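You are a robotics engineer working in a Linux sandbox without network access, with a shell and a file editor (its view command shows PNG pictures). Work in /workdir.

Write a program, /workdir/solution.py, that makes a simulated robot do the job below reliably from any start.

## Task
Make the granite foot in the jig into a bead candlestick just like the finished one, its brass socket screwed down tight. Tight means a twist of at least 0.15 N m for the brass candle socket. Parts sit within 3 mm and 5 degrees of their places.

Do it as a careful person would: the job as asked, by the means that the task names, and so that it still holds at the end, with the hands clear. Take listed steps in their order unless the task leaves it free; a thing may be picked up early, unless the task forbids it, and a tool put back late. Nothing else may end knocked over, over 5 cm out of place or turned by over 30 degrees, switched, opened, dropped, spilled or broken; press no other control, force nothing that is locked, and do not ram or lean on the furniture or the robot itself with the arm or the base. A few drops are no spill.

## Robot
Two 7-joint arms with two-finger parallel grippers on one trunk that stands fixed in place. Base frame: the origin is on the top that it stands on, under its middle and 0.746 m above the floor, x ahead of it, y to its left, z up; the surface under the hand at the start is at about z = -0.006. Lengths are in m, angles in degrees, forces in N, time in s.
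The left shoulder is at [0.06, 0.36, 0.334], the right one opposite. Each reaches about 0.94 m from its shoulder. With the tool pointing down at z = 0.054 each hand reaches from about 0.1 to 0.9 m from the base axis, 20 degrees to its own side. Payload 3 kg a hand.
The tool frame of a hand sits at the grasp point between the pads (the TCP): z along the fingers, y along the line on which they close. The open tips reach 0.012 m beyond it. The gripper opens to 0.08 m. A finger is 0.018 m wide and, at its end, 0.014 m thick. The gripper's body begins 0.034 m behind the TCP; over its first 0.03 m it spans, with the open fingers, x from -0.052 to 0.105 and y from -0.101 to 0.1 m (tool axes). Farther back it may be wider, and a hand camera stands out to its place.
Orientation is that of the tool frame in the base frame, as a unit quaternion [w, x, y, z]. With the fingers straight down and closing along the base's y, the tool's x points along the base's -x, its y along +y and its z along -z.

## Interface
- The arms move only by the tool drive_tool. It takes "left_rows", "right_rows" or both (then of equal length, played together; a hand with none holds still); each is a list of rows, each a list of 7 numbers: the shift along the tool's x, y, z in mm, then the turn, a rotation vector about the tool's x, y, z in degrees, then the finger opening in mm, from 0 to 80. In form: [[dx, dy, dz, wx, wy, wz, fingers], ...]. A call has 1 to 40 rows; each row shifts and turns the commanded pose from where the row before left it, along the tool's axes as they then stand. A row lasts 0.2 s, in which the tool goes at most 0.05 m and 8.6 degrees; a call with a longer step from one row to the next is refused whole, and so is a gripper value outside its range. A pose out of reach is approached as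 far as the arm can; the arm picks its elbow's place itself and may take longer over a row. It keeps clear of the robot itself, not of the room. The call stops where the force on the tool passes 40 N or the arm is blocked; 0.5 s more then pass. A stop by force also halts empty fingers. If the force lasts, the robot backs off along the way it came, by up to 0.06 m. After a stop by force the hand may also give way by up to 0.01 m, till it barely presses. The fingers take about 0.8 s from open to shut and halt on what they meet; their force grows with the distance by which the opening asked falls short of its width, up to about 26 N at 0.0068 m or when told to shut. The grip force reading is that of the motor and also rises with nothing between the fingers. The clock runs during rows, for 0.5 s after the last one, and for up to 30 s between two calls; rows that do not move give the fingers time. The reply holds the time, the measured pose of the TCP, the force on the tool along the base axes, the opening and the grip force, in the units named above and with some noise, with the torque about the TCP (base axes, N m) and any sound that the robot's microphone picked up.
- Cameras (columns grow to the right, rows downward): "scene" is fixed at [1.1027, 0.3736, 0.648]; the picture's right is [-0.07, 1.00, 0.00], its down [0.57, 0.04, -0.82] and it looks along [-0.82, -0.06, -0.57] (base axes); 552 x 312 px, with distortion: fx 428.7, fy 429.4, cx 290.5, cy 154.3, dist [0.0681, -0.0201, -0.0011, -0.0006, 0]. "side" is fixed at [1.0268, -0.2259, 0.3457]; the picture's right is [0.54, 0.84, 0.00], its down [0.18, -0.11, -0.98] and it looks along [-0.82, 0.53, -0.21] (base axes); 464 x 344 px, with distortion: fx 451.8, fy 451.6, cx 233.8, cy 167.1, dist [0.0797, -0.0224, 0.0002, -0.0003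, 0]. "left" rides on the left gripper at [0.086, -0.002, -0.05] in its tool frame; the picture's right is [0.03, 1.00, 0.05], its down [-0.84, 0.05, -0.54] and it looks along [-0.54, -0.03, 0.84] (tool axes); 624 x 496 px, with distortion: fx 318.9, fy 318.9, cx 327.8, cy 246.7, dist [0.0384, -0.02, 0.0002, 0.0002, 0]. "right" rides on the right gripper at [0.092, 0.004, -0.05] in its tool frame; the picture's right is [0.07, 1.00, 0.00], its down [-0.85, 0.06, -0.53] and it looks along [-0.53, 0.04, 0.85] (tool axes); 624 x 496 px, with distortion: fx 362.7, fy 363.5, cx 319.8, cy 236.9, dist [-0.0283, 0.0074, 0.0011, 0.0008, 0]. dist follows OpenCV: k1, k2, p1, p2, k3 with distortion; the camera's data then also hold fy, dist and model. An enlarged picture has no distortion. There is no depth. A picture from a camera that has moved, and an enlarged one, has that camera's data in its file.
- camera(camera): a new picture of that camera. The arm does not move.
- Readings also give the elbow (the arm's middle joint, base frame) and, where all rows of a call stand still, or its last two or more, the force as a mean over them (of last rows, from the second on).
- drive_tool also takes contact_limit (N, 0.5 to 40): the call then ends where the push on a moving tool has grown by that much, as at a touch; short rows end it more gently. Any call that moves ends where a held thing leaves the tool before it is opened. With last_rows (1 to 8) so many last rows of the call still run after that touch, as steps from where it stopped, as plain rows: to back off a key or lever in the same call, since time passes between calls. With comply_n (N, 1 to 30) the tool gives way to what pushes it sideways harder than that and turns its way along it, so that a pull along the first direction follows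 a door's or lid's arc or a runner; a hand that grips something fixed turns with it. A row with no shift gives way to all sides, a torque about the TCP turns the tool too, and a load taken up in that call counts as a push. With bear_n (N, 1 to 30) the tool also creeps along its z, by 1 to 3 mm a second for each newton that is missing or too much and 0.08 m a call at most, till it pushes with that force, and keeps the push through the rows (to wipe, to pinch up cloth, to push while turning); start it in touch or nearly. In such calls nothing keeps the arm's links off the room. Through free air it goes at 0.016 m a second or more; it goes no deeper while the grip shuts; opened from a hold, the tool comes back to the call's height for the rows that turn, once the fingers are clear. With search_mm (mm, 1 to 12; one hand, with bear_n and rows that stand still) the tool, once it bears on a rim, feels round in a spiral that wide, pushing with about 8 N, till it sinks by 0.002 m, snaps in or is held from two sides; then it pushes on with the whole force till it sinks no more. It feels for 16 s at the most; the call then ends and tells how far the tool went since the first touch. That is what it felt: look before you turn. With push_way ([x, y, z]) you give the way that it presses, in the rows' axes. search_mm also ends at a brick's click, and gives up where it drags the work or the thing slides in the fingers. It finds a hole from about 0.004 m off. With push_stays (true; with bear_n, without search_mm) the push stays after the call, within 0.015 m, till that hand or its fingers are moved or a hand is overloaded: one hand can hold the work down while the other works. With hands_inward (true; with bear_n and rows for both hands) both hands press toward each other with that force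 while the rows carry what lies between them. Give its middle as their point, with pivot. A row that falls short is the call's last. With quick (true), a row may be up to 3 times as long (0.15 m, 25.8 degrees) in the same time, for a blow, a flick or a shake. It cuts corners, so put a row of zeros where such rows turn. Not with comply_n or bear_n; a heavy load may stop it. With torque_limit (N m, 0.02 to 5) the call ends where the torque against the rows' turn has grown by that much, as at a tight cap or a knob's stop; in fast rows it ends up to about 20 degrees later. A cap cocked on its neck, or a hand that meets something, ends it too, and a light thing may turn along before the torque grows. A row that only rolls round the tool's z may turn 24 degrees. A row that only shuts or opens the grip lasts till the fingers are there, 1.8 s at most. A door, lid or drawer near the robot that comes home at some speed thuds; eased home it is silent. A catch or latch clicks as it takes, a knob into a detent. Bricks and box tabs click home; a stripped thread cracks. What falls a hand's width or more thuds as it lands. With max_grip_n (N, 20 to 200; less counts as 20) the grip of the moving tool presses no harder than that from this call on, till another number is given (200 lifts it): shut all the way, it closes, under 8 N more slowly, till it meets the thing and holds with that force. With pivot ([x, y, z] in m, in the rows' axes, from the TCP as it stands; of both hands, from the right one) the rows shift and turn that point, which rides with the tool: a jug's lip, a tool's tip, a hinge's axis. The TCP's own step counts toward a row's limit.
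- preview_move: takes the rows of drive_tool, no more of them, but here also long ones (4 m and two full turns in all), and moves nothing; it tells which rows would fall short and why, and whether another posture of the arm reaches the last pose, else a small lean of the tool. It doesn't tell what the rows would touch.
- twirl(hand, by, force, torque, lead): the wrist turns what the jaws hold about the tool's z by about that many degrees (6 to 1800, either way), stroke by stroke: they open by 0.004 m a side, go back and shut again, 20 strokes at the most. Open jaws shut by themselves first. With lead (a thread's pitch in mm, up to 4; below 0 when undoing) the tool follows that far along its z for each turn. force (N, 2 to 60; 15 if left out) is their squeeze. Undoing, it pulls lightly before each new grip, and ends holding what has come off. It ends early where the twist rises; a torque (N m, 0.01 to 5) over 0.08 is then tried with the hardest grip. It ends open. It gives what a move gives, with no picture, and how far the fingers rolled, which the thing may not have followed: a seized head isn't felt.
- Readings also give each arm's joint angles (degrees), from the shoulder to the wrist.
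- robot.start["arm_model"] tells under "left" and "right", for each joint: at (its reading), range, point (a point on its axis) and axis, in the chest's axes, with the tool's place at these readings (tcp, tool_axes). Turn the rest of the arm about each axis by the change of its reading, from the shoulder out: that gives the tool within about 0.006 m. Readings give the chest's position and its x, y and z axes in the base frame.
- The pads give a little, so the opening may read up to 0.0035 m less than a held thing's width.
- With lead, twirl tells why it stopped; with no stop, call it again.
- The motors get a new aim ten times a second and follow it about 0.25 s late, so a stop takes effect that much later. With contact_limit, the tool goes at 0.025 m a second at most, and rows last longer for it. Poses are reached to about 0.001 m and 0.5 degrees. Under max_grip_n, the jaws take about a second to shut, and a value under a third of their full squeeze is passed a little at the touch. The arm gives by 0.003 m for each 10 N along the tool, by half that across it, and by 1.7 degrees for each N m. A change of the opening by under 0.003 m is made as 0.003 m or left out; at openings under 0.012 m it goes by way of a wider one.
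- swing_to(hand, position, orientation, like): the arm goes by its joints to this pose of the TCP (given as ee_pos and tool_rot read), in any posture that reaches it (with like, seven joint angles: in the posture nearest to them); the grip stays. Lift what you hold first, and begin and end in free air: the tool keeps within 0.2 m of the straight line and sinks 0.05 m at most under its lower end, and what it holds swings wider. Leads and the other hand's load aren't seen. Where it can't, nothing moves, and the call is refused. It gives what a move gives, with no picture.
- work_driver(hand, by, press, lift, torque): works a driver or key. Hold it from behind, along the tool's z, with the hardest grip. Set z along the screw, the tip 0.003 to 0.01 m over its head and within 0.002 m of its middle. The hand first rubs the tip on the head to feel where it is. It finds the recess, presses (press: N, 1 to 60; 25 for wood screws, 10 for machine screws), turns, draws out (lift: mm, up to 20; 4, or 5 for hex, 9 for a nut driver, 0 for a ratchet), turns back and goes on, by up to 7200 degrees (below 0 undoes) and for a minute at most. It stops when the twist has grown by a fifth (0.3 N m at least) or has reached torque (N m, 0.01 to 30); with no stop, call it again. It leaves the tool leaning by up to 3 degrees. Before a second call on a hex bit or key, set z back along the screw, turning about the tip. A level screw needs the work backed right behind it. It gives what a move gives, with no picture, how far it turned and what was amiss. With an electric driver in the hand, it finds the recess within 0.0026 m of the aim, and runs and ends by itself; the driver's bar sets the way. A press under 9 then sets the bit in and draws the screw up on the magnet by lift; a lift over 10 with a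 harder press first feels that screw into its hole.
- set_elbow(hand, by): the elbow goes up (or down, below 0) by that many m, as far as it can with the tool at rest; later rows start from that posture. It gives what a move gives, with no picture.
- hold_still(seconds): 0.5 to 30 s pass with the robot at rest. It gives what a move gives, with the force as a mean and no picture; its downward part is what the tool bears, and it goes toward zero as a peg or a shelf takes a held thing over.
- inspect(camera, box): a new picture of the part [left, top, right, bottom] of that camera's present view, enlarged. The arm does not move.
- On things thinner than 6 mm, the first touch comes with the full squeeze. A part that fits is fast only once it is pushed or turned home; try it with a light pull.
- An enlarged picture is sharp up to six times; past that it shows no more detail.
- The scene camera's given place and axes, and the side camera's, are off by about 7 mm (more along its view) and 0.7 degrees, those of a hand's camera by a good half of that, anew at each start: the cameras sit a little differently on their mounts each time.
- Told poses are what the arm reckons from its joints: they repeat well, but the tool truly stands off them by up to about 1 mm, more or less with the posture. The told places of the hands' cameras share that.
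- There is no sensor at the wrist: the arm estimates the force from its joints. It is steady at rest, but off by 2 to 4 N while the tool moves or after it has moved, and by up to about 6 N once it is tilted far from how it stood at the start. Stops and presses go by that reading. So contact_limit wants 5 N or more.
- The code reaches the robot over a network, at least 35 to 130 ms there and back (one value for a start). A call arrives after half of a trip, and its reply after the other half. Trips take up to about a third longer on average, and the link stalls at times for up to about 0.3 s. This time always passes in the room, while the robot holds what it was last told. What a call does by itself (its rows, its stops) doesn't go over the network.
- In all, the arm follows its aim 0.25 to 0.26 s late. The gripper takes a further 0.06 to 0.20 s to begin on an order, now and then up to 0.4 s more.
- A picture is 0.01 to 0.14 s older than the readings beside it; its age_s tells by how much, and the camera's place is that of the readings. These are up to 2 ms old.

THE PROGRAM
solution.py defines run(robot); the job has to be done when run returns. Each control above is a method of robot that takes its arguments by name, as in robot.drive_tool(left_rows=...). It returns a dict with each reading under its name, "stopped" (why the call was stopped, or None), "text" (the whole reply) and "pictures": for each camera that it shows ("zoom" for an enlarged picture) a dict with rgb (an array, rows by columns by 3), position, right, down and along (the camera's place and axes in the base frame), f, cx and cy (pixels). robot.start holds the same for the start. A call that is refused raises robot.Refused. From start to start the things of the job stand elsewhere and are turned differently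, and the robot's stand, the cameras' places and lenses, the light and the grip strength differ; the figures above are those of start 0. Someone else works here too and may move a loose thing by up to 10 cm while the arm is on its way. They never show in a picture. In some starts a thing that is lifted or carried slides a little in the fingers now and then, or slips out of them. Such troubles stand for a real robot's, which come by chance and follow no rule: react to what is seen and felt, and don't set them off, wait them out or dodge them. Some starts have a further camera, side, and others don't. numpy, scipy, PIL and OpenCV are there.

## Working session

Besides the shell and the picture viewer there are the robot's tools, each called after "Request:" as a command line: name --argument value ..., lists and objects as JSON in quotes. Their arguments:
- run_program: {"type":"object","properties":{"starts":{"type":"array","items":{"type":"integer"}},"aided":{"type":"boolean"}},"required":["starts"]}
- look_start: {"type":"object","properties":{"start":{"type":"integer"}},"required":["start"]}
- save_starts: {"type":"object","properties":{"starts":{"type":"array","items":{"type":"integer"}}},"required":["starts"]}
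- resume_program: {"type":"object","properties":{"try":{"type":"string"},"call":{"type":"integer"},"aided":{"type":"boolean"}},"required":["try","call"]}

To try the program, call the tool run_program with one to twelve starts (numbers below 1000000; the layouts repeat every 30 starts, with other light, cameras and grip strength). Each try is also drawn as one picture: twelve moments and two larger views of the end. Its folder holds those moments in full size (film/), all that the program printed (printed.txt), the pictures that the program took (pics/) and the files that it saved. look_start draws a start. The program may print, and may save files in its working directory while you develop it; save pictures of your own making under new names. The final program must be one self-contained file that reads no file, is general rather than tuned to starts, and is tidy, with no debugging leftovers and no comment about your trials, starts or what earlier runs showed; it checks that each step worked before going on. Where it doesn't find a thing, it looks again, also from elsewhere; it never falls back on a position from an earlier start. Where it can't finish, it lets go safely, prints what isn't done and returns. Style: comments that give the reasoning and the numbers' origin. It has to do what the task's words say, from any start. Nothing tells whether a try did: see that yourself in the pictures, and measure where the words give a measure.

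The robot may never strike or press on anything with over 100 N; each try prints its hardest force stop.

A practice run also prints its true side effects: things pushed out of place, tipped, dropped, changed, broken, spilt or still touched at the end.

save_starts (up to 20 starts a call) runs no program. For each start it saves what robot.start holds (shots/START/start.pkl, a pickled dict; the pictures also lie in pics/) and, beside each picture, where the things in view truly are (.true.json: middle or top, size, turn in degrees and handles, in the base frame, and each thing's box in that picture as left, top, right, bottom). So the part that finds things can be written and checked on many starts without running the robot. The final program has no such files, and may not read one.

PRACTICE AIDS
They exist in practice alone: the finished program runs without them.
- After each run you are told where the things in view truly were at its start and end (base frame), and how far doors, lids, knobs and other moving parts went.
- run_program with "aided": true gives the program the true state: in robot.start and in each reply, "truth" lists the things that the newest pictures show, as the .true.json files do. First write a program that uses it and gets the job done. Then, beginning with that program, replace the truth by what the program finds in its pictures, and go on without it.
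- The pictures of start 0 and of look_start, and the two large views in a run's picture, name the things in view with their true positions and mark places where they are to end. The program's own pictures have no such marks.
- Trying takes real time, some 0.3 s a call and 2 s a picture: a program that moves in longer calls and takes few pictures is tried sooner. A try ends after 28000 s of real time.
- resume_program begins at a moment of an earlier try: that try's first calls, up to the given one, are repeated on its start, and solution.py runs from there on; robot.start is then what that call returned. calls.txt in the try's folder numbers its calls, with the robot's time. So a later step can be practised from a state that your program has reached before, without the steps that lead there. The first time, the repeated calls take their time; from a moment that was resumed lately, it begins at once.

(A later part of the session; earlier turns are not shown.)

```bash
cd /workdir && cat src/20_vision.py src/30_shapes.py
```

```text
# ---------------------------------------------------------------------------
# Pictures and edge fitting
# ---------------------------------------------------------------------------

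class View:
    """One picture with its camera. The rows of axes are right, down and along."""

    def __init__(self, picture, mount_error=(0,) * 6):
        self.rgb = np.ascontiguousarray(picture["rgb"], np.uint8)
        self.told_eye = np.array(picture["position"], float)
        self.told_axes = Rotation.from_matrix([picture["right"], picture["down"], picture["along"]]).as_matrix()
        self.correct(np.array(mount_error, float))
        self.focal = np.array([picture["f"], picture.get("fy") or picture["f"]], float)
        self.middle = np.array([picture["cx"], picture["cy"]], float)
        dist = picture.get("dist")
        self.dist = np.zeros(5) if dist is None else np.array(dist, float)
        self.size = np.array(self.rgb.shape[1::-1])
        self.covered = np.zeros(self.rgb.shape[:2], np.uint8)
        self._edges = {}

    def correct(self, mount_error):
        """mount_error is a shift and a rotation vector, both in the camera's told axes."""
        self.eye = self.told_eye + mount_error[:3] @ self.told_axes
        self.axes = Rotation.from_rotvec(mount_error[3:]).as_matrix().T @ self.told_axes

    def _distort(self, xy):
        k1, k2, p1, p2, k3 = self.dist
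        x, y = xy[..., 0], xy[..., 1]
        r2 = np.minimum(x * x + y * y, 2.0)     # the polynomial folds back far outside the picture
        gain = 1 + r2 * (k1 + r2 * (k2 + r2 * k3))
        return np.stack([x * gain + 2 * p1 * x * y + p2 * (r2 + 2 * x * x),
                         y * gain + p1 * (r2 + 2 * y * y) + 2 * p2 * x * y], -1)

    def project(self, points):
        local = (np.asarray(points, float) - self.eye) @ self.axes.T
        xy = local[..., :2] / np.maximum(local[..., 2:], 1e-4)
        return (self._distort(xy) if self.dist.any() else xy) * self.focal + self.middle

    def rays(self, pixels):
        seen = (np.asarray(pixels, float) - self.middle) / self.focal
        xy = seen.copy()
        for _ in range(6):
            xy += seen - self._distort(xy)
        return unit(np.concatenate([xy, np.ones_like(xy[..., :1])], -1) @ self.axes)

    def on_level(self, pixels, z):
        """Where the rays through these pixels meet the horizontal plane at height z."""
        rays = self.rays(pixels)
        return self.eye + rays * ((z - self.eye[2]) / np.minimum(rays[..., 2:], -1e-3))

    def holds(self, pixels, border=2):
        return np.all((pixels >= border) & (pixels <= self.size - 1 - border), -1)

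    def cover(self, corners):
        """Mark what a convex thing in front of the camera hides."""
        hull = cv2.convexHull(np.clip(self.project(corners), -9000, 9000).astype(np.int32))
        cv2.fillConvexPoly(self.covered, hull, 1)

    def shows(self, points):
        pixels = self.project(points)
        return self.holds(pixels) & (sample(self.covered, pixels) == 0)

    def pixels_per_metre(self, point):
        return self.focal[0] / max((np.asarray(point) - self.eye) @ self.axes[2], 1e-3)

    def colours(self, points):
        return sample(self.rgb, self.project(points)).astype(float)

    def edges(self, blur):
        """Per pixel: cosine and sine of twice the edge normal's angle, and the edge's strength.
        Doubling the angle drops the edge's sign, which depends on light and background."""
        if blur not in self._edges:
            # The square root evens out contrast between shade and sunlight.
            image = cv2.GaussianBlur(np.sqrt(self.rgb.astype(np.float32) + 12), (0, 0), blur)
            gx = cv2.Scharr(image, -1, 1, 0) * (blur / 32)
            gy = cv2.Scharr(image, -1, 0, 1) * (blur / 32)
            c, s = (gx * gx - gy * gy).sum(2), 2 * (gx * gy).sum(2)
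            power = np.hypot(c, s) + 1e-9
            self._edges[blur] = np.dstack([c / power, s / power, np.sqrt(power)])
        return self._edges[blur]


FAINT_EDGE = 0.12       # strength of a step of about four grey levels, a little over the grain


def sample(image, pixels):
    """Bilinear samples of an image at pixel places of any shape."""
    flat = np.asarray(pixels, np.float32).reshape(-1, 2)
    padded = np.resize(flat, (len(flat) // 1024 + 1, 1024, 2))     # remap wants a modest 2-D map
    values = cv2.remap(image, padded, None, cv2.INTER_LINEAR)
    return values.reshape(-1, *image.shape[2:])[:len(flat)].reshape(*pixels.shape[:-1], *image.shape[2:])


def outline_in(view, points, tangents):
    """Pixels and picture normals of model edges."""
    pixels = view.project(points)
    along = unit(view.project(points + 1e-4 * tangents) - pixels)
    return pixels, along[..., ::-1] * [1, -1]


def alignment(view, pixels, normals, blur):
    """How well the picture's edges run along the model's (-1 to 1), and their strength."""
    found = sample(view.edges(blur), pixels)
    nx, ny = normals[..., 0], normals[..., 1]
    return found[..., 0] * (nx * nx - ny * ny) + found[..., 1] * 2 * nx * ny, found[..., 2]


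def agreement(view, points, normals, shifts, blur):
    """Support for each point of an outline at each shift: near 1 on the real thing,
    about 0 on clutter or a bare top. The shifts are taken in batches to keep the arrays small."""
    batches = []
    for batch in np.array_split(shifts, len(shifts) // 500 + 1):
        aligned, strength = alignment(view, view.project(points + batch[:, None]), np.float32(normals), blur)
        batches.append(aligned * (aligned * strength) ** 2 / (strength ** 2 + FAINT_EDGE ** 2))
    return np.vstack(batches)


def by_sector(pixels, values):
    """Means of values along an outline, for each sixth of the way round it."""
    if len(pixels) < 12:
        return []
    sectors = np.arctan2(*(pixels - pixels.mean(0)).T) // (np.pi / 3)
    return [values[..., sectors == sector].mean(-1) for sector in np.unique(sectors) if (sectors == sector).sum() > 2]


def all_round(sectors, floor):
    """Their geometric mean: one strong edge, or a match in one picture of two, then counts for little."""
    return np.exp(np.log(np.maximum(sectors, 0) + floor).mean(0)) - floor


def nearest_edges(view, pixels, normals, reach):
    """Offset along each normal to the like-running edges within about reach pixels,
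    and a weight (0 to 1) that says how surely there is one."""
    blur = 1.0 if reach < 3 else 1.6
    step = max(0.5, reach / 8)
    offsets = np.arange(-2.5 * reach - step, 2.5 * reach + 1.5 * step, step)
    places = pixels[:, None] + offsets[:, None] * normals[:, None]
    aligned, strength = alignment(view, places, normals[:, None], blur)
    before, here, after = strength[:, :-2], strength[:, 1:-1], strength[:, 2:]
    peak = (here > before) & (here >= after) & view.holds(places[:, 1:-1])
    at = offsets[1:-1] + step * np.clip(0.5 * (after - before) / (2 * here - before - after + 1e-9), -0.5, 0.5)
    weight = (peak * np.maximum(aligned[:, 1:-1], 0) ** 4 * here ** 2 / (here ** 2 + FAINT_EDGE ** 2)
              * np.exp(-0.5 * (at / reach) ** 2))
    share = weight ** 2
    return (share * at).sum(1) / (share.sum(1) + 1e-12), weight.max(1)


def fit_edges(views, model, place, spread, reaches):
    """Pull a model's edges onto those of the pictures (Gauss-Newton with a narrowing search).

    model(x, view) gives the visible edge points and tangents in the model's own frame and
    place(x, points, view) puts them into the room. The parameters x start at zero, with spread as
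    their prior standard deviation. reaches are the search widths in metres, one per round.
    Returns x and the share of the outline that was found."""
    spread = np.asarray(spread, float)
    x, found = np.zeros(len(spread)), 0.0
    for reach in reaches:
        normal_matrix, pull, sectors = np.eye(len(x)), -x / spread, []
        for view in views:
            own, tangents = model(x, view)
            if len(own) == 0:
                continue
            points = place(x, own, view)
            pixels, normals = outline_in(view, points, place(x, own + tangents, view) - points)
            width = max(0.9, reach * view.pixels_per_metre(points.mean(0)))
            offset, weight = nearest_edges(view, pixels, normals, width)
            slopes = np.column_stack([
                ((view.project(place(x + nudge, own, view)) - pixels) * normals).sum(1) / 0.01
                for nudge in np.diag(spread * 0.01)])
            trust = weight / (0.7 * width) ** 2
            normal_matrix += slopes.T @ (slopes * trust[:, None])
            pull += slopes.T @ (offset * trust)
            sectors += by_sector(pixels, weight)
        if not sectors:
            return x, 0.0
        x, found = x + spread * np.linalg.solve(normal_matrix, pull), all_round(sectors, 0.02)
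    return x, found


def narrowing(first, last):
    """Search widths that shrink by about a third per round, with a repeat at the end."""
    rounds = max(2, int(np.log(first / last) / np.log(1.45)) + 2)
    return [*np.geomspace(first, last, rounds), last]




def common_features(first, second):
    """Pixels in two pictures from above that show the same small marks."""
    sift = cv2.SIFT_create(600, contrastThreshold=0.02)
    keys, descriptions = zip(*(sift.detectAndCompute(view.rgb, None) for view in (first, second)))
    if not all(keys):
        return np.zeros((2, 0, 2))
    matches = cv2.BFMatcher(crossCheck=True).match(*descriptions)
    pixels = np.array([[keys[0][m.queryIdx].pt for m in matches], [keys[1][m.trainIdx].pt for m in matches]])
    return pixels[:, np.linalg.norm(first.on_level(pixels[0], 0) - second.on_level(pixels[1], 0), axis=1) < 0.04]


# ---------------------------------------------------------------------------
# The parts, as bodies of revolution
# ---------------------------------------------------------------------------

class Shape:
    """A turned part. Its profile is a list of (radius, height) in mm that runs from the bore
    outward along the underside, up the outside and back in along the top."""

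    CELL = 0.1 * MM

    def __init__(self, profile):
        self.profile = np.array(profile, float) * MM
        self.radius, self.height = self.profile.max(0)
        self.runs = np.diff(self.profile, axis=0)
        self.normals = unit(self.runs[:, ::-1] * [1, -1])
        cells = np.round(self.profile / self.CELL).astype(np.int32) + [0, 2]
        filled = cv2.fillPoly(np.zeros(cells.max(0)[::-1] + 3, np.uint8), [cells], 1)
        self.solid = cv2.erode(filled, np.ones((5, 5), np.uint8))   # so that a grazing ray counts as free

    def stretched(self, factor):
        return Shape(self.profile / MM * [1, factor])

    def visible(self, points, eye):
        steps = np.linspace(0.07, 1, 40)[:, None] ** 2 * 2.5 * max(self.radius, 0.01)
        path = points[:, None] + steps * unit(eye - points)[:, None]
        cells = np.stack([path[..., 2] / self.CELL + 2.5, np.hypot(path[..., 0], path[..., 1]) / self.CELL + 0.5], -1)
        rows, columns = np.clip(cells.astype(int), 0, np.array(self.solid.shape) - 1).T
        return ~self.solid[rows, columns].any(0)

    def edges(self, eye):
        """Points and tangents of the outline and the sharp rims as seen from eye (own frame)."""
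        points, tangents, spacing = [], [], min(1.2 * MM, self.radius / 7)
        for (r, z), before, after in zip(self.profile[1:-1], self.normals, self.normals[1:]):
            angles = np.linspace(0, 2 * np.pi, int(2 * np.pi * r / spacing) + 8, endpoint=False)
            out = np.column_stack([np.cos(angles), np.sin(angles), 0 * angles])
            to_eye = np.column_stack([out @ eye - r, np.full(len(out), eye[2] - z)])
            faces = to_eye @ before > 0, to_eye @ after > 0
            shown = faces[0] | faces[1] if before @ after < 0.82 else faces[0] ^ faces[1]
            points.append(out[shown] * r + z * UP)
            tangents.append(out[shown][:, [1, 0, 2]] * [-1, 1, 0])
        for (r, z), run, normal in zip(self.profile, self.runs, self.normals):
            grazing = (normal[0] * r - normal[1] * (eye[2] - z)) / (normal[0] * np.hypot(*eye[:2]) + 1e-12)
            count = round(np.linalg.norm(run) / spacing)
            for side in (-1, 1) if abs(grazing) < 1 and count else ():
                angle = np.arctan2(eye[1], eye[0]) + side * np.arccos(grazing)
                plane = np.array([[np.cos(angle), np.sin(angle), 0], UP])
                points.append(([r, z] + (np.arange(count)[:, None] + 0.5) / count * run) @ plane)
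                tangents.append(np.tile(unit(run) @ plane, (count, 1)))
        points, tangents = np.concatenate(points), np.concatenate(tangents)
        seen = np.flatnonzero(self.visible(points, eye))
        # Rims seen edge-on pile up on one line, which must not count several times.
        cells = np.floor(unit(points[seen] - eye) @ frame_about(eye)[:, :2] * np.linalg.norm(eye) / (0.8 * spacing))
        seen = seen[np.sort(np.unique(cells @ [1, 1e4], return_index=True)[1])]
        return points[seen], tangents[seen]

    def surface(self, eye, spacing=2.5 * MM):
        """Points spread over the part of the surface that faces eye."""
        points = []
        for start, run, normal in zip(self.profile, self.runs, self.normals):
            count = round(np.linalg.norm(run) / spacing)
            for r, z in start + (np.arange(count)[:, None] + 0.5) / max(count, 1) * run:
                angles = np.arange(0, 2 * np.pi, spacing / r)
                out = np.column_stack([np.cos(angles), np.sin(angles), 0 * angles])
                ring = out * r + z * UP
                points.append(ring[((out * normal[0] + UP * normal[1]) * unit(eye - ring)).sum(1) > 0.45])
        points = np.concatenate(points)
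        return points[self.visible(points, eye)]


def bored(outside):
    """A bead's profile from its outside; every bead has the same countersunk bore."""
    height = outside[-1][1]
    return [(2.9, height / 2), (2.9, 0.9), (3.8, 0), *outside, (3.8, height), (2.9, height - 0.9), (2.9, height / 2)]


def mirrored(lower_half):
    return bored(lower_half + [(r, 2 * lower_half[-1][1] - z) for r, z in lower_half[-2::-1]])


# Outlines traced from close pictures. A set of parts may be some percent larger or smaller.
BARREL = mirrored([(10.5, 0), (13, 2.1), (14.6, 7.2), (15, 13)])
BALL = mirrored([(8.8, 0), (11, 1.1), (12.7, 2.7), (14.3, 5.6), (15.7, 10.3), (16, 14.5)])
SHAPES = {name: Shape(profile) for name, profile in {
    "teal": BARREL,
    "purple": BARREL,
    "red": BALL,
    "green": BALL,
    "yellow": mirrored([(6.4, 0), (13.4, 8), (13.9, 11)]),
    "blue": bored([(6.9, 0), (11.4, 6.2), (13.1, 10.5), (14.4, 17), (14.3, 20.5), (12.8, 22)]),
    "pan": [(2.9, 2), (2.9, 1), (3.8, 0), (10, 0), (19, 2), (26.4, 6.1), (27.8, 11), (26.7, 11), (24.7, 7.6), (19, 4.2),
            (10, 3), (2.9, 3), (2.9, 2)],
    "socket": [(0, 9), (2.4, 9), (2.6, 0.9), (3.6, 0), (8, 0), (8, 1.8), (6, 5), (6.4, 9), (11, 12.8),
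               (14, 19), (14.1, 33.9), (14.5, 34.9), (14.5, 37), (11, 37), (11, 18), (0, 18)],
    "cream": mirrored([(7.7, 0), (9.3, 0.5), (11, 2.3), (12.1, 5.7), (12.4, 10)]),
}.items()}
BEADS = [name for name in SHAPES if name not in ("pan", "socket")]
RIB_DEPTH = {"cream": 0.5 * MM}     # its outline wavers by this much round the profile
SAME_BOTH_WAYS = [name for name in BEADS if name != "blue"]

# The foot is a granite slab with a brass collar and a rod. In the jig it stands on a plate, between cleats.
SLAB_HALF, SLAB_HEIGHT = 36 * MM, 20.5 * MM
PLATE_HALF, PLATE_HEIGHT = 70 * MM, 9 * MM
CLEAT_REACH = 52 * MM
PAN_LEVEL = 146 * MM        # over the slab's underside, where the rod's thread begins
COLLAR = Shape([(0, 0), (15, 0), (15, 1.2), (10, 3.4), (10, 6.3), (0, 6.3)])
POST = Shape([*COLLAR.profile[:-1] / MM, (2.5, 6.3), (2.5, 134.9), (1.5, 136.8), (0, 136.8)])
THREAD = Shape([(0, 0), (2.45, 0), (2.45, 10.1), (1.5, 12), (0, 12)])
TIP = Shape([(2.45, 0), (2.45, 5.6), (1.5, 7.5), (0, 7.5)])     # what shows over the pan
PAN_FLOOR = 3 * MM          # its thickness under the socket
CROWN = Shape(np.vstack([SHAPES["pan"].profile[2:11], SHAPES["socket"].profile[4:] + [0, PAN_FLOOR]]) / MM)


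@dataclass
class Body:
    """A shape somewhere: middle is half way up its axis, and axis points from its bottom to its top."""
    name: str
    shape: Shape
    middle: np.ndarray
    axis: np.ndarray
    scale: float

    @property
    def radius(self):
        return self.shape.radius * self.scale

    @property
    def height(self):
        return self.shape.height * self.scale

    def at(self, share):
        """The point on the axis at this share of the height."""
        return self.middle + (share - 0.5) * self.height * self.axis

    def placed(self, own):
        return self.at(0) + self.scale * own @ frame_about(self.axis).T

    def own(self, point):
        return (point - self.at(0)) @ frame_about(self.axis) / self.scale

    def surface(self, view):
        points = self.placed(self.shape.surface(self.own(view.eye)))
        return points[view.shows(points)]

    def moved(self, position, rotation):
        """The body, given in a frame with this pose, as it stands outside that frame."""
        return replace(self, middle=position + rotation @ self.middle, axis=rotation @ self.axis)

    def within(self, position, rotation):
        return self.moved(-position @ rotation, rotation.T)

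    def outline(self, view):
        points, tangents = self.shape.edges(self.own(view.eye))
        return self.placed(points), tangents @ frame_about(self.axis).T


def fit_body(views, body, reach, shift=(5, 5, 5), lean=0.0, grow=0.0):
    """Fit a body to pictures. shift (mm), lean (degrees) and grow are the doubts about its place,
    axis and scale. Returns the fitted body and the share of its outline that was found."""
    frame = frame_about(body.axis)

    def pose(x):
        rotation = frame @ Rotation.from_rotvec([*x[3:5], 0]).as_matrix()
        return body.middle + x[:3], rotation, body.scale + x[5]

    def model(x, view):
        middle, rotation, scale = pose(x)
        points, tangents = body.shape.edges((view.eye - middle) @ rotation / scale + centre)
        shown = view.shows(place(x, points, view))
        return points[shown], tangents[shown]

    def place(x, own, view):
        middle, rotation, scale = pose(x)
        slip = x[6:].reshape(-1, 2)[views.index(view)] @ view.axes[:2]
        return middle + scale * (own - centre) @ rotation.T + slip

    centre = body.shape.height / 2 * UP
    # The arm's errors differ between views, by about a thousandth of their distance.
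    slips = [np.linalg.norm(views[0].eye - views[-1].eye) / 1000] * (2 * len(views))
    spread = np.r_[np.multiply(shift, MM), np.radians([lean, lean]), grow, slips] + 1e-8
    x, found = fit_edges(views, model, place, spread, narrowing(reach, RIB_DEPTH.get(body.name, 0.1 * MM)))
    middle, rotation, scale = pose(x)
    return replace(body, middle=middle, axis=rotation[:, 2], scale=scale), found


def support(views, outline, shifts, step):
    """Agreement (0 to 1) of an outline with the pictures at each of many shifts, step apart."""
    sectors, in_sight = [], 0.0
    for view in views:
        points, tangents = outline(view)
        shown = view.shows(points)
        if shown.any():
            some = np.flatnonzero(shown)[::shown.sum() // 150 + 1]
            pixels, normals = outline_in(view, points[some], tangents[some])
            blur = 2.0 ** np.round(np.log2(np.clip(0.3 * step * view.pixels_per_metre(points.mean(0)), 1, 8)))
            sectors += by_sector(pixels, agreement(view, points[some], normals, shifts, blur))
            in_sight += shown.mean()
    # A mostly hidden outline proves little.
    return all_round(sectors, 0.1) * min(in_sight / 0.6, 1) if sectors else np.zeros(len(shifts))


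SEEN, SURE = 0.22, 0.38     # shares of an outline found: chance gives about 0.1, a clear view 0.5 and more


def shifts_within(step, sideways, upward=0.0):
    return grid_points(*[np.arange(-round(r / step), round(r / step) + 1) * step for r in (sideways, sideways, upward)])


def matches(views, guesses, step, shifts):
    """Slide each guessed body about. Yields the agreement and the body for each distinct match, best first."""
    scores = np.array([support(views, body.outline, shifts, step) for body in guesses])
    while scores.max() > -1:
        guess, shift = np.unravel_index(scores.argmax(), scores.shape)
        yield scores.max(), replace(guesses[guess], middle=guesses[guess].middle + shifts[shift])
        scores[guess, np.linalg.norm(shifts - shifts[shift], axis=1) < 2.5 * step] = -1


def locate(views, guesses, step, shifts, tries=4, **doubts):
    """Fit the few best matches: only the true one has much of its outline found to within a pixel."""
    fits = [fit_body(views, body, step, **doubts)
            for _, body in itertools.islice(matches(views, guesses, step, shifts), tries)]
    return max(fits, key=lambda fit: fit[1])
```

```bash
cd /workdir && cat src/35_find.py src/40_rig.py
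```

```text
# ---------------------------------------------------------------------------
# Recognising things
# ---------------------------------------------------------------------------

# Ranges of hue (degrees) and saturation, wide enough for lamplight and daylight alike.
COLOURS = {"teal": (143, 198, 0.3, 1), "green": (75, 135, 0.3, 1), "blue": (210, 258, 0.18, 1),
           "purple": (262, 330, 0.25, 1), "red": (345, 375, 0.5, 1), "yellow": (33, 63, 0.6, 1),
           "cream": (10, 75, 0, 0.55), "pan": (10, 75, 0, 0.48), "socket": (18, 56, 0.38, 1)}
RIGHT_COLOUR = 0.35     # share of a part's surface that has to be within its range; the rest may be glint or shade
WOOD_LIKE = ("yellow", "socket", "cream")       # colour tells these neither from the table nor surely apart
# How a part can come to rest, as its axis' angle over the horizontal.
REST_ANGLES = {"yellow": (90, 41, 0), "blue": (90, 14, -90), "pan": (90, -90), "socket": (90, 18, 0, -90)}


def colour_likeness(name, rgb):
    hsv = cv2.cvtColor(np.float32(rgb).reshape(1, -1, 3) / 255, cv2.COLOR_RGB2HSV).reshape(np.shape(rgb))
    hue, saturation = hsv[..., 0], hsv[..., 1]
    first, last, palest, fullest = COLOURS[name]
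    off_hue = np.abs((hue - (first + last) / 2 + 180) % 360 - 180) - (last - first) / 2
    off_hue = np.maximum(off_hue, 0) * np.clip(saturation / 0.1 - 1, 0, 1)      # white has no hue
    off_saturation = np.maximum(np.maximum(palest - saturation, saturation - fullest), 0)
    glare = np.sort(rgb)[..., 1] > 250       # in full sun any colour can burn out
    return np.maximum(np.exp(-(off_hue / 7) ** 2 - (off_saturation / 0.09) ** 2), 0.4 * glare)


def colour_match(views, body):
    colours = np.vstack([view.colours(body.surface(view)) for view in views])
    return colour_likeness(body.name, colours).mean() if len(colours) else 0.0


def paleness(view, body):
    """How much more blue a part sends back than the table round it: about twice as much if it is white."""
    ring = body.middle + (body.radius + 8 * MM) * np.array([heading(way) for way in range(0, 360, 10)]) @ view.axes
    blue = np.percentile([0, *view.colours(body.surface(view))[:, 2]], 93)
    return np.inf if blue > 215 else (blue + 5) / (np.median(view.colours(ring)[:, 2]) + 5)


def peaks(score, least, spacing):
    """Pixels and values of the local maxima over least, best first."""
    rows, columns = np.nonzero((score == ndimage.maximum_filter(score, int(spacing) * 2 + 1)) & (score > least))
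    order = np.argsort(-score[rows, columns])
    return np.column_stack([columns, rows])[order], score[rows, columns][order]


def well_apart(scored, distance):
    """Of entries that begin with a score and a place, the best at each place."""
    kept = []
    for entry in sorted(scored, key=lambda entry: -entry[0]):
        if all(apart(entry[1], other[1]) > distance for other in kept):
            kept.append(entry)
    return kept


def pixels_per_mm(view):
    return view.pixels_per_metre(view.on_level(view.size / 2, 0.0)) * MM


def blurred(image, sigma):
    return cv2.GaussianBlur(np.float32(image), (0, 0), sigma, borderType=cv2.BORDER_CONSTANT)


def granite_places(views):
    """Where slabs of speckled stone may be, likeliest first. Little else has strong edges
    in all directions within a few mm, all over a patch as wide as a foot."""
    found = []
    for view in views:
        mm = pixels_per_mm(view)
        gy, gx = np.gradient(blurred(np.log(view.rgb.min(2) + 20.0), 0.5 * mm) * mm)
        xx, yy, xy = (blurred(product, 2.5 * mm) for product in (gx * gx, gy * gy, gx * gy))
        weaker = np.sqrt(np.abs(xx + yy - np.hypot(xx - yy, 2 * xy)) / 2)
        pixels, shares = peaks(blurred((weaker > 0.07) & (view.covered == 0), 25 * mm), 0.3, 40 * mm)
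        found += zip(shares, view.on_level(pixels, SLAB_HEIGHT))
    return [place for _, place in well_apart(found, 0.08)]


def roundness(view, radius):
    """How well the edges at about this distance from each pixel run round it."""
    mm = pixels_per_mm(view)
    half = int((radius / MM + 7) * mm)
    y, x = np.mgrid[-half:half + 1, -half:half + 1]
    ring = np.exp(-0.5 * ((np.hypot(x, y) / mm - radius / MM) / 2.2) ** 2)
    ring = ring / ring.sum() * np.exp(2j * np.arctan2(y, x))
    cosine, sine, strength = cv2.split(view.edges(1.0))
    weight = strength ** 2 / (strength ** 2 + FAINT_EDGE ** 2) * (view.covered == 0)

    def round_ring(image, kernel):
        return cv2.filter2D(image * weight, -1, kernel, borderType=cv2.BORDER_CONSTANT)

    # A straight edge that grazes the ring scores too, so what all runs one way is taken off.
    one_way = np.hypot(round_ring(cosine, np.abs(ring)), round_ring(sine, np.abs(ring)))
    return round_ring(cosine, ring.real) + round_ring(sine, ring.imag) - 0.5 * one_way


def likely_pixels(view, name, scale):
    """The few places in a picture from above that are roundish and coloured like a part."""
    mm, radius = pixels_per_mm(view), SHAPES[name].radius * scale
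    colour = blurred(colour_likeness(name, view.rgb), 0.4 * radius / MM * mm)
    return peaks(roundness(view, radius) * colour, 0.03, 12 * mm)[0][:4]


def resting_poses(name, scale, view, pixel, level, yaw_step):
    """The ways a part may lie on a surface at this level so as to show at this pixel."""
    shape = SHAPES[name]
    for angle in np.radians(REST_ANGLES.get(name, (90, 0))):
        above = scale * ((shape.profile - [0, shape.height / 2]) @ [np.cos(angle), -np.sin(angle)]).max()
        span = 1 if np.cos(angle) < 0.1 else 180 if angle == 0 and name in SAME_BOTH_WAYS else 360
        for yaw in range(0, span, yaw_step):
            yield Body(name, shape, view.on_level(pixel, level + above),
                       heading(yaw) * np.cos(angle) + UP * np.sin(angle), scale)


def square_outline(middle, half, yaw):
    along = np.repeat([heading(yaw + more) for more in range(0, 360, 90)], 15, 0)
    return middle + half * (np.cross(along, UP) + np.tile(np.linspace(-0.9, 0.9, 15), 4)[:, None] * along), along


def locate_post(low, high, base, doubt):
    """The collar near base in the low pictures, then the threaded tip over it in the high ones.
    The polished rod between them is no use: its highlights are stronger than its outline."""
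    collars = [Body("collar", COLLAR, base, UP, scale) for scale in (0.95, 1.04)]
    collar, collar_found = locate(low, collars, 1.3 * MM, shifts_within(1.3 * MM, doubt, 0.013), 8, grow=0.04)
    thread = Body("thread", THREAD, collar.at(0) + (POST.height - THREAD.height / 2) * collar.scale * UP, UP, collar.scale)
    thread, thread_found = locate(high, [thread], 0.5 * MM, shifts_within(0.5 * MM, 3 * MM, 4 * MM), 8, grow=0.02)
    scale = (thread.at(1)[2] - collar.at(0)[2]) / POST.height
    return Body("post", POST, (thread.at(1) + collar.at(0)) / 2, UP, scale), min(collar_found, thread_found)


def read_beads(views, crown, level):
    """The beads of a finished candlestick that stands at this level, from the bottom up: of all
    the orders that fill the space under its pan, the one whose colours and outlines fit best."""
    tallness = (crown.at(0)[2] - level) / PAN_LEVEL
    shapes = {name: SHAPES[name].stretched(tallness / crown.scale) for name in BEADS}

    # The beads' flanks get about half of their light from the table, which fills most of each picture.
    tints = [np.sqrt(np.median(view.rgb, (0, 1)) + 1) for view in views]

    def rate(bead):
        colours = []
        for view, tint in zip(views, tints):
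            points = bead.surface(view)
            flank = np.abs(points[:, 2] - bead.middle[2]) < 0.3 * bead.height
            seen = view.colours(points[flank & crown.shape.visible(crown.own(points), crown.own(view.eye))])
            colours += list(seen[seen.max(1) < 250] * tint.min() / tint)
        colour = colour_likeness(bead.name, colours).mean() if colours else 0.4
        return colour / 2 + support(views, bead.outline, shifts_within(MM, MM, MM), MM).max(), colour, bead

    @cache
    def rated(name, top_mm):
        middle = at_height(crown.middle, level + tallness * (top_mm * MM - SHAPES[name].height / 2))
        return max((rate(Body(name, shapes[name], middle, way_up * UP, crown.scale))
                    for way_up in ((1,) if name in SAME_BOTH_WAYS else (1, -1))), key=lambda rating: rating[0])

    orders = []
    for names in itertools.chain(*(itertools.permutations(BEADS, count) for count in (4, 5, 6))):
        tops = SLAB_HEIGHT + COLLAR.height + np.cumsum([SHAPES[name].height for name in names])
        if abs(tops[-1] - PAN_LEVEL) < 5 * MM:
            scores, colours, beads = zip(*(rated(name, round(top / MM)) for name, top in zip(names, tops)))
            orders.append((np.mean(scores), min(colours), beads))
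    (runner_up, _, _), (best, colour, beads) = sorted(orders, key=lambda order: order[0])[-2:]
    if colour < 0.2 or best < runner_up + 0.03:
        raise Setback("not every bead of the candlestick is clear")
    return beads


# ---------------------------------------------------------------------------
# Driving the robot
# ---------------------------------------------------------------------------

OPEN = 0.08
GRIP_N = 20             # the lightest grip there is; it holds every part
NO_LIMIT = 200          # lifts that limit
TOUCH_N = 7             # just over the error of the force reading on a moving arm
RESTING = np.array([-110, -20, 0, 125, 0, 75, -45.0])   # hand high up, behind its own side
LOOK_DOWN = 33          # the tool's tilt at which its camera looks straight down

# Edges of one finger pad that its camera sees, as (x, y beyond the pad's face, z) in mm.
PAD_EDGES = MM * np.array([
    [(8.7, 9.3, -4.4), (8.7, 9.3, 7.0)], [(8.7, 0.8, -5.4), (8.7, 8.3, -5.4)], [(8.7, -0.2, -4.9), (8.7, -0.2, 0.6)],
    [(8.2, -0.2, -5.4), (3.3, -0.2, -5.4)], [(-8.2, -0.2, -5.4), (-3.3, -0.2, -5.4)],
    [(-8.7, 0.3, -5.4), (-8.7, 6.8, -5.4)], [(7.3, 0.8, 11.0), (7.3, 8.3, 11.0)], [(8.2, -0.2, 1.1), (3.3, -0.2, 1.1)],
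    [(8.2, -0.2, 5.7), (3.3, -0.2, 5.7)], [(-8.7, -0.2, -4.9), (-8.7, -0.2, 0.6)]])


def cover_fingers(view, position, rotation, width):
    pad = grid_points([-9.2, 9.2], [-0.7, 14.5], [-6, 11.3])
    shank = np.vstack([grid_points([-9.2, 9.2], [9, 16], [-5]), grid_points([-11, 11], [6, 28], [-34])])
    for corners, side in itertools.product((pad, shank), (-1, 1)):
        view.cover(position + (corners * MM + [0, width / 2, 0]) * [1, side, 1] @ rotation.T)


@dataclass
class Option:
    """One way to do a step: the arm gets to the first pose and goes on through the others by rows.
    Where that pose is too hemmed in for a swing, the hand comes down to it from a height above."""
    room: Surroundings
    poses: list
    cost: float = 0.0
    detail: object = None
    above: float = 0.0
    joints: np.ndarray = None   # where the swing ends

    @property
    def hand(self):
        return self.room.hand

    def whole_way(self):
        position, rotation = self.poses[0]
        return line(position + self.above * UP, position, rotation)[:-1] * (self.above > 0) + self.poses


def line(first, last, rotation):
    """Poses along a straight way, near enough together for the clearance checks."""
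    count = int(np.linalg.norm(last - first) / 0.02) + 2
    return [(position, rotation) for position in np.linspace(first, last, count)]


def strain(hand, joints):
    """Cost of postures near a joint's end, near a singularity or twisted out of the usual."""
    near_end = np.maximum(1 - np.minimum(joints - JOINT_LOW, JOINT_HIGH - joints) / 20, 0)
    weakest = np.linalg.svd(jacobians(link_frames(hand, joints)), compute_uv=False)[:, -1]
    return (4 * (near_end ** 2).sum(1) + 4 * np.maximum(1 - weakest / 0.07, 0) ** 2
            + (np.abs(joints[:, 2]) + 0.5 * np.abs(joints[:, 4])) / 120 + (joints[:, 2] / 75) ** 2)


def tightness(gap):
    return 4 * np.maximum(1 - gap / 0.015, 0) ** 2


class Rig:
    """The robot with its newest readings, its cameras' corrections and safe moves."""

    def __init__(self, robot):
        self.robot = robot
        self.reading = robot.start
        self.opening = {hand: OPEN for hand in HANDS}
        self.mount_error = {hand: np.zeros(6) for hand in HANDS}
        self.rng = np.random.default_rng(0)
        self.last_goal = RESTING
        self.unlucky = np.zeros((0, 7))     # postures from which a step has failed
        self.mounted = {}       # each hand's camera in its tool frame
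        for hand in HANDS:
            position, rotation = self.pose(hand)
            view = self.mounted[hand] = View(robot.camera(camera=hand)["pictures"][hand])
            view.eye, view.axes = (view.eye - position) @ rotation, view.axes @ rotation

    def pose(self, hand):
        w, x, y, z = self.reading[f"{hand}_tool_rot"]
        return np.array(self.reading[f"{hand}_ee_pos"], float), Rotation.from_quat([x, y, z, w]).as_matrix()

    def joints(self, hand):
        return np.array(self.reading[f"{hand}_joint angles"], float)

    def width(self, hand):
        return self.reading[f"{hand}_width"]

    def twist(self, hand):
        return self.reading[f"{hand}_ft_torque"][2]

    def holds(self, hand):
        return self.width(hand) > 0.008 and self.reading[f"{hand}_gripper_force"] > GRIP_N / 4

    def call(self, control, **arguments):
        """Run a control that moves the robot. Returns why it was stopped, or None."""
        holding = [hand for hand in HANDS if self.holds(hand)]
        try:
            self.reading = getattr(self.robot, control)(**arguments)
        except self.robot.Refused as refusal:
            raise Setback(f"{control} was refused: {refusal}") from None
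        if any(self.opening[hand] == 0 and not self.holds(hand) for hand in holding):
            raise Slipped
        return self.reading["stopped"]

    # Straight moves

    def rows(self, hand, poses, speed):
        rows = []
        position, rotation = self.pose(hand)
        for goal, goal_rotation in poses:
            twist = Rotation.from_matrix(rotation.T @ goal_rotation).as_rotvec(degrees=True)
            count = int(max(np.linalg.norm(goal - position) / (0.2 * speed), np.linalg.norm(twist) / 8)) + 1
            for _ in range(count):
                rows.append([*(goal - position) @ rotation / count / MM, *twist / count, self.opening[hand] / MM])
                rotation = rotation @ Rotation.from_rotvec(twist / count, degrees=True).as_matrix()
            position = goal
        return {f"{hand}_rows": np.array(rows).tolist()}

    def can_follow(self, room, poses):
        """Whether rows get through these poses from the posture that the arm really has now."""
        track, _ = follow(room.hand, self.joints(room.hand), poses)
        try:
            preview = self.robot.preview_move(**self.rows(room.hand, poses, 1.0))
        except self.robot.Refused:
            return False
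        return "fall short" not in preview["text"] and room.link_gap(track[0]).min() > 2 * MM - ELBOW_DOUBT

    def move(self, hand, position, rotation, speed=0.05):
        """A straight move through free air."""
        if stopped := self.call("drive_tool", **self.rows(hand, [(position, rotation)], speed)):
            raise Setback(f"the {hand} hand was stopped: {stopped}")
        if np.linalg.norm(self.pose(hand)[0] - position) > 4 * MM:
            raise Setback(f"the {hand} hand fell short of its aim")

    def feel(self, hand, position, rotation, force=TOUCH_N):
        """A slow straight move that ends at a touch. Returns the distance that was left."""
        self.call("drive_tool", contact_limit=force, **self.rows(hand, [(position, rotation)], 0.025))
        return np.linalg.norm(self.pose(hand)[0] - position)

    def feel_for_hole(self, hand):
        """Bear down lightly and feel round in a small spiral till the held part has sunk home."""
        down = -UP @ self.pose(hand)[1]
        self.call("drive_tool", bear_n=TOUCH_N, search_mm=2, push_way=down.tolist(), **{f"{hand}_rows": [[0] * 7] * 3})

    def roll_to(self, hand, position, rotation):
        """Roll about the fingers' own direction, for which rows may be three times as long."""
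        now, turned = self.pose(hand)
        roll = Rotation.from_matrix(turned.T @ rotation).as_rotvec(degrees=True)[2]
        count = int(abs(roll) / 23) + 1
        self.call("drive_tool", **{f"{hand}_rows": [[0, 0, 0, 0, 0, roll / count, self.opening[hand] / MM]] * count})
        self.move(hand, position, rotation)

    def fingers(self, hand, opening, limit=GRIP_N):
        self.opening[hand] = min(opening, OPEN)
        self.call("drive_tool", max_grip_n=limit, **{f"{hand}_rows": [[0] * 6 + [float(self.opening[hand] / MM)]] * 2})

    # Swings

    def weigh(self, option, afresh):
        """Check an option in ever dearer stages. Each yields it with its cost so far; the last with its posture."""
        yield option
        hand, room, (position, rotation) = option.hand, option.room, option.poses[0]
        heights = (0, 0.04, 0.08, 0.12, 0.16) if len(option.poses) > 1 else (0,)
        if room.hand_gap(option.poses) < 2 * MM:
            return
        for above in heights:
            if room.hand_gap([(position + above * UP, rotation)], OWN_GAP) > 0.012:
                break
        else:
            return
        poses = replace(option, above=above).whole_way()
        gap = room.hand_gap(poses)
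        if gap < 2 * MM:
            return
        yield (option := replace(option, above=above, cost=option.cost + tightness(gap) + 5 * above))

        joints = postures_for(hand, *poses[0])
        if not len(joints):
            return
        failures = (joint_distance(joints[:, None], self.unlucky) < 2 * ALIKE).sum(1)
        distances = 0 if afresh else joint_distance(joints, self.joints(hand))
        costs = option.cost + strain(hand, joints) + 1.5 * failures + distances / 150
        yield replace(option, cost=costs.min())

        order = np.argsort(costs)[::2]
        order = order[room.link_gap(joints[order]) > 2 * MM][:12]
        if not len(order):
            return
        track, through = follow(hand, joints[order], poses)
        gaps = room.link_gap(track.reshape(-1, 7)).reshape(len(order), -1).min(1)
        costs = costs[order] + tightness(gaps) + np.maximum(strain(hand, track[:, -1]) - strain(hand, track[:, 0]), 0)
        costs[~through | (gaps < 2 * MM)] = np.inf
        if np.isfinite(costs.min()):
            yield replace(option, cost=costs.min(), joints=joints[order[costs.argmin()]])

    def workable(self, options, afresh=False):
        """The options that the arm can follow without touching anything, best first, with their postures.
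        The way from the present posture counts too, unless the options are weighed afresh for later.
        A stage only adds cost, so an option's next stage can wait till it is the cheapest."""
        stages = heapq.merge(*(self.weigh(option, afresh) for option in options), key=lambda option: option.cost)
        return (option for option in stages if option.joints is not None)

    def travel(self, room, goal):
        """Swing along a free way. A leg that is refused or ends in another posture is shunned from then on."""
        hand, shunned, self.last_goal = room.hand, [], goal
        while len(shunned) < 4 and all(joint_distance(posture, goal) > 1 for posture in shunned):
            way = find_way(room, self.joints(hand), goal, shunned, self.rng)
            missed = next((posture for posture in short_legs(hand, way) if not self.swing(hand, posture)), None)
            if missed is None:
                return
            shunned.append(missed)
        raise Setback(f"the {hand} arm would not swing there")

    def swing(self, hand, joints):
        """Returns whether the arm got to this posture."""
        tool = link_frames(hand, joints)[0, 6]
        quaternion = np.roll(Rotation.from_matrix(tool[:3, :3]).as_quat(), 1)
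        try:
            stopped = self.call("swing_to", hand=hand, position=tool[:3, 3].tolist(),
                                orientation=quaternion.tolist(), like=joints.tolist())
        except Setback:
            return False
        if stopped:
            raise Setback(f"the {hand} arm was stopped on its way: {stopped}")
        return joint_distance(self.joints(hand), joints) < ALIKE

    # Pictures

    def enlarged(self, hand, low, high):
        """Only enlarged pictures are used: they are sharper and truer in colour than plain ones."""
        box = [int(value) for value in (*low, *high)]
        view = View(self.robot.inspect(camera=hand, box=box)["pictures"]["zoom"], self.mount_error[hand])
        cover_fingers(view, *self.pose(hand), self.width(hand))
        return view

    def close_up(self, hand, point, reach):
        """An enlarged picture of what lies within reach of a point."""
        position, rotation = self.pose(hand)
        camera, point = self.mounted[hand], (point - position) @ rotation
        corners = camera.project(point + reach * np.vstack([camera.axes, -camera.axes]))
        share = np.clip((np.ptp(corners, axis=0) / camera.size).max(), 1 / 6, 0.9)      # sharp up to six times
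        low = np.clip(camera.project(point) - share * camera.size / 2, 0, (1 - share) * camera.size)
        return self.enlarged(hand, low, low + share * camera.size)

    def quarters(self, hand):
        """The whole field of view as four overlapping enlargements."""
        size = self.mounted[hand].size
        return [self.enlarged(hand, corner * size, (corner + 0.56) * size)
                for corner in np.array(list(itertools.product((0, 0.44), repeat=2)))]

    def viewpoint(self, hand, target, distance, yaw, tilt):
        """The pose with this yaw and tilt whose camera has the target in the middle of its picture."""
        camera, rotation = self.mounted[hand], tool_rotation(yaw, tilt)
        return target - rotation @ (camera.eye + distance * camera.axes[2]), rotation

    def calibrate(self, hand, before, after):
        """The told pose of a hand camera is off by more than a bead's bore forgives.

        The finger pads, at known places close by, show how it is shifted. How it is tilted
        shows far off: before and after are pictures from one place with the hand turned round."""
        edges = {}
        for opening in (0.024, 0.05, OPEN):
            self.fingers(hand, opening)
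            position, rotation = self.pose(hand)
            for side in (-1, 1):
                lines = position + (PAD_EDGES + [0, self.width(hand) / 2, 0]) * [1, side, 1] @ rotation.T
                edges[self.close_up(hand, lines[1].mean(0), 0.018)] = (
                    np.linspace(lines[:, 0], lines[:, 1], 8).reshape(-1, 3),
                    np.tile(unit(lines[:, 1] - lines[:, 0]), (8, 1)))

        def fit_pads(first):
            def place(x, points, view):
                shift, rotation = (first + x)[:3], Rotation.from_rotvec((first + x)[3:]).as_matrix()
                return view.eye + ((points - view.eye) @ view.axes.T - shift) @ rotation @ view.axes

            def model(x, view):
                in_picture = view.holds(view.project(place(x, edges[view][0], view)))
                return [values[in_picture] for values in edges[view]]

            spread = [4 * MM] * 3 + [1e-8, 1e-8, 0.01]
            x, found = fit_edges(edges, model, place, spread, narrowing(0.6 * MM, 0.07 * MM))
            return first + x, found

        shifts = shifts_within(0.5 * MM, 12 * MM, 6 * MM) * [1, 1, 3]      # it is off most along its view
        scores = sum(agreement(view, points, outline_in(view, points, tangents)[1], -shifts @ view.axes, 3.0).mean(1)
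                     for view, (points, tangents) in edges.items())
        error, found = max((fit_pads(np.r_[shift, 0, 0, 0]) for shift in shifts[np.argsort(-scores)[:12:3]]),
                           key=lambda fit: fit[1])
        marks = [(pair, common_features(*pair)) for pair in itertools.product(before, after)]
        if found < SEEN or sum(pixels.shape[1] for _, pixels in marks) < 20:
            raise Setback(f"the {hand} camera shows too little to be checked")

        def tilted(tilt):
            """The error with this tilt, taken about the pads so that they stay where they are seen."""
            return error + np.r_[np.cross([*tilt, 0], self.mounted[hand].axes @ self.mounted[hand].eye), tilt, 0]

        def mismatch(tilt):
            for view in before + after:
                view.correct(tilted(tilt))
            return np.vstack([a.on_level(pixels[0], 0) - b.on_level(pixels[1], 0) for (a, b), pixels in marks]).ravel()

        tilt = least_squares(mismatch, [0, 0], loss="soft_l1", f_scale=0.3 * MM, gtol=None).x
        self.mount_error[hand] = fit_pads(tilted(tilt))[0]
```

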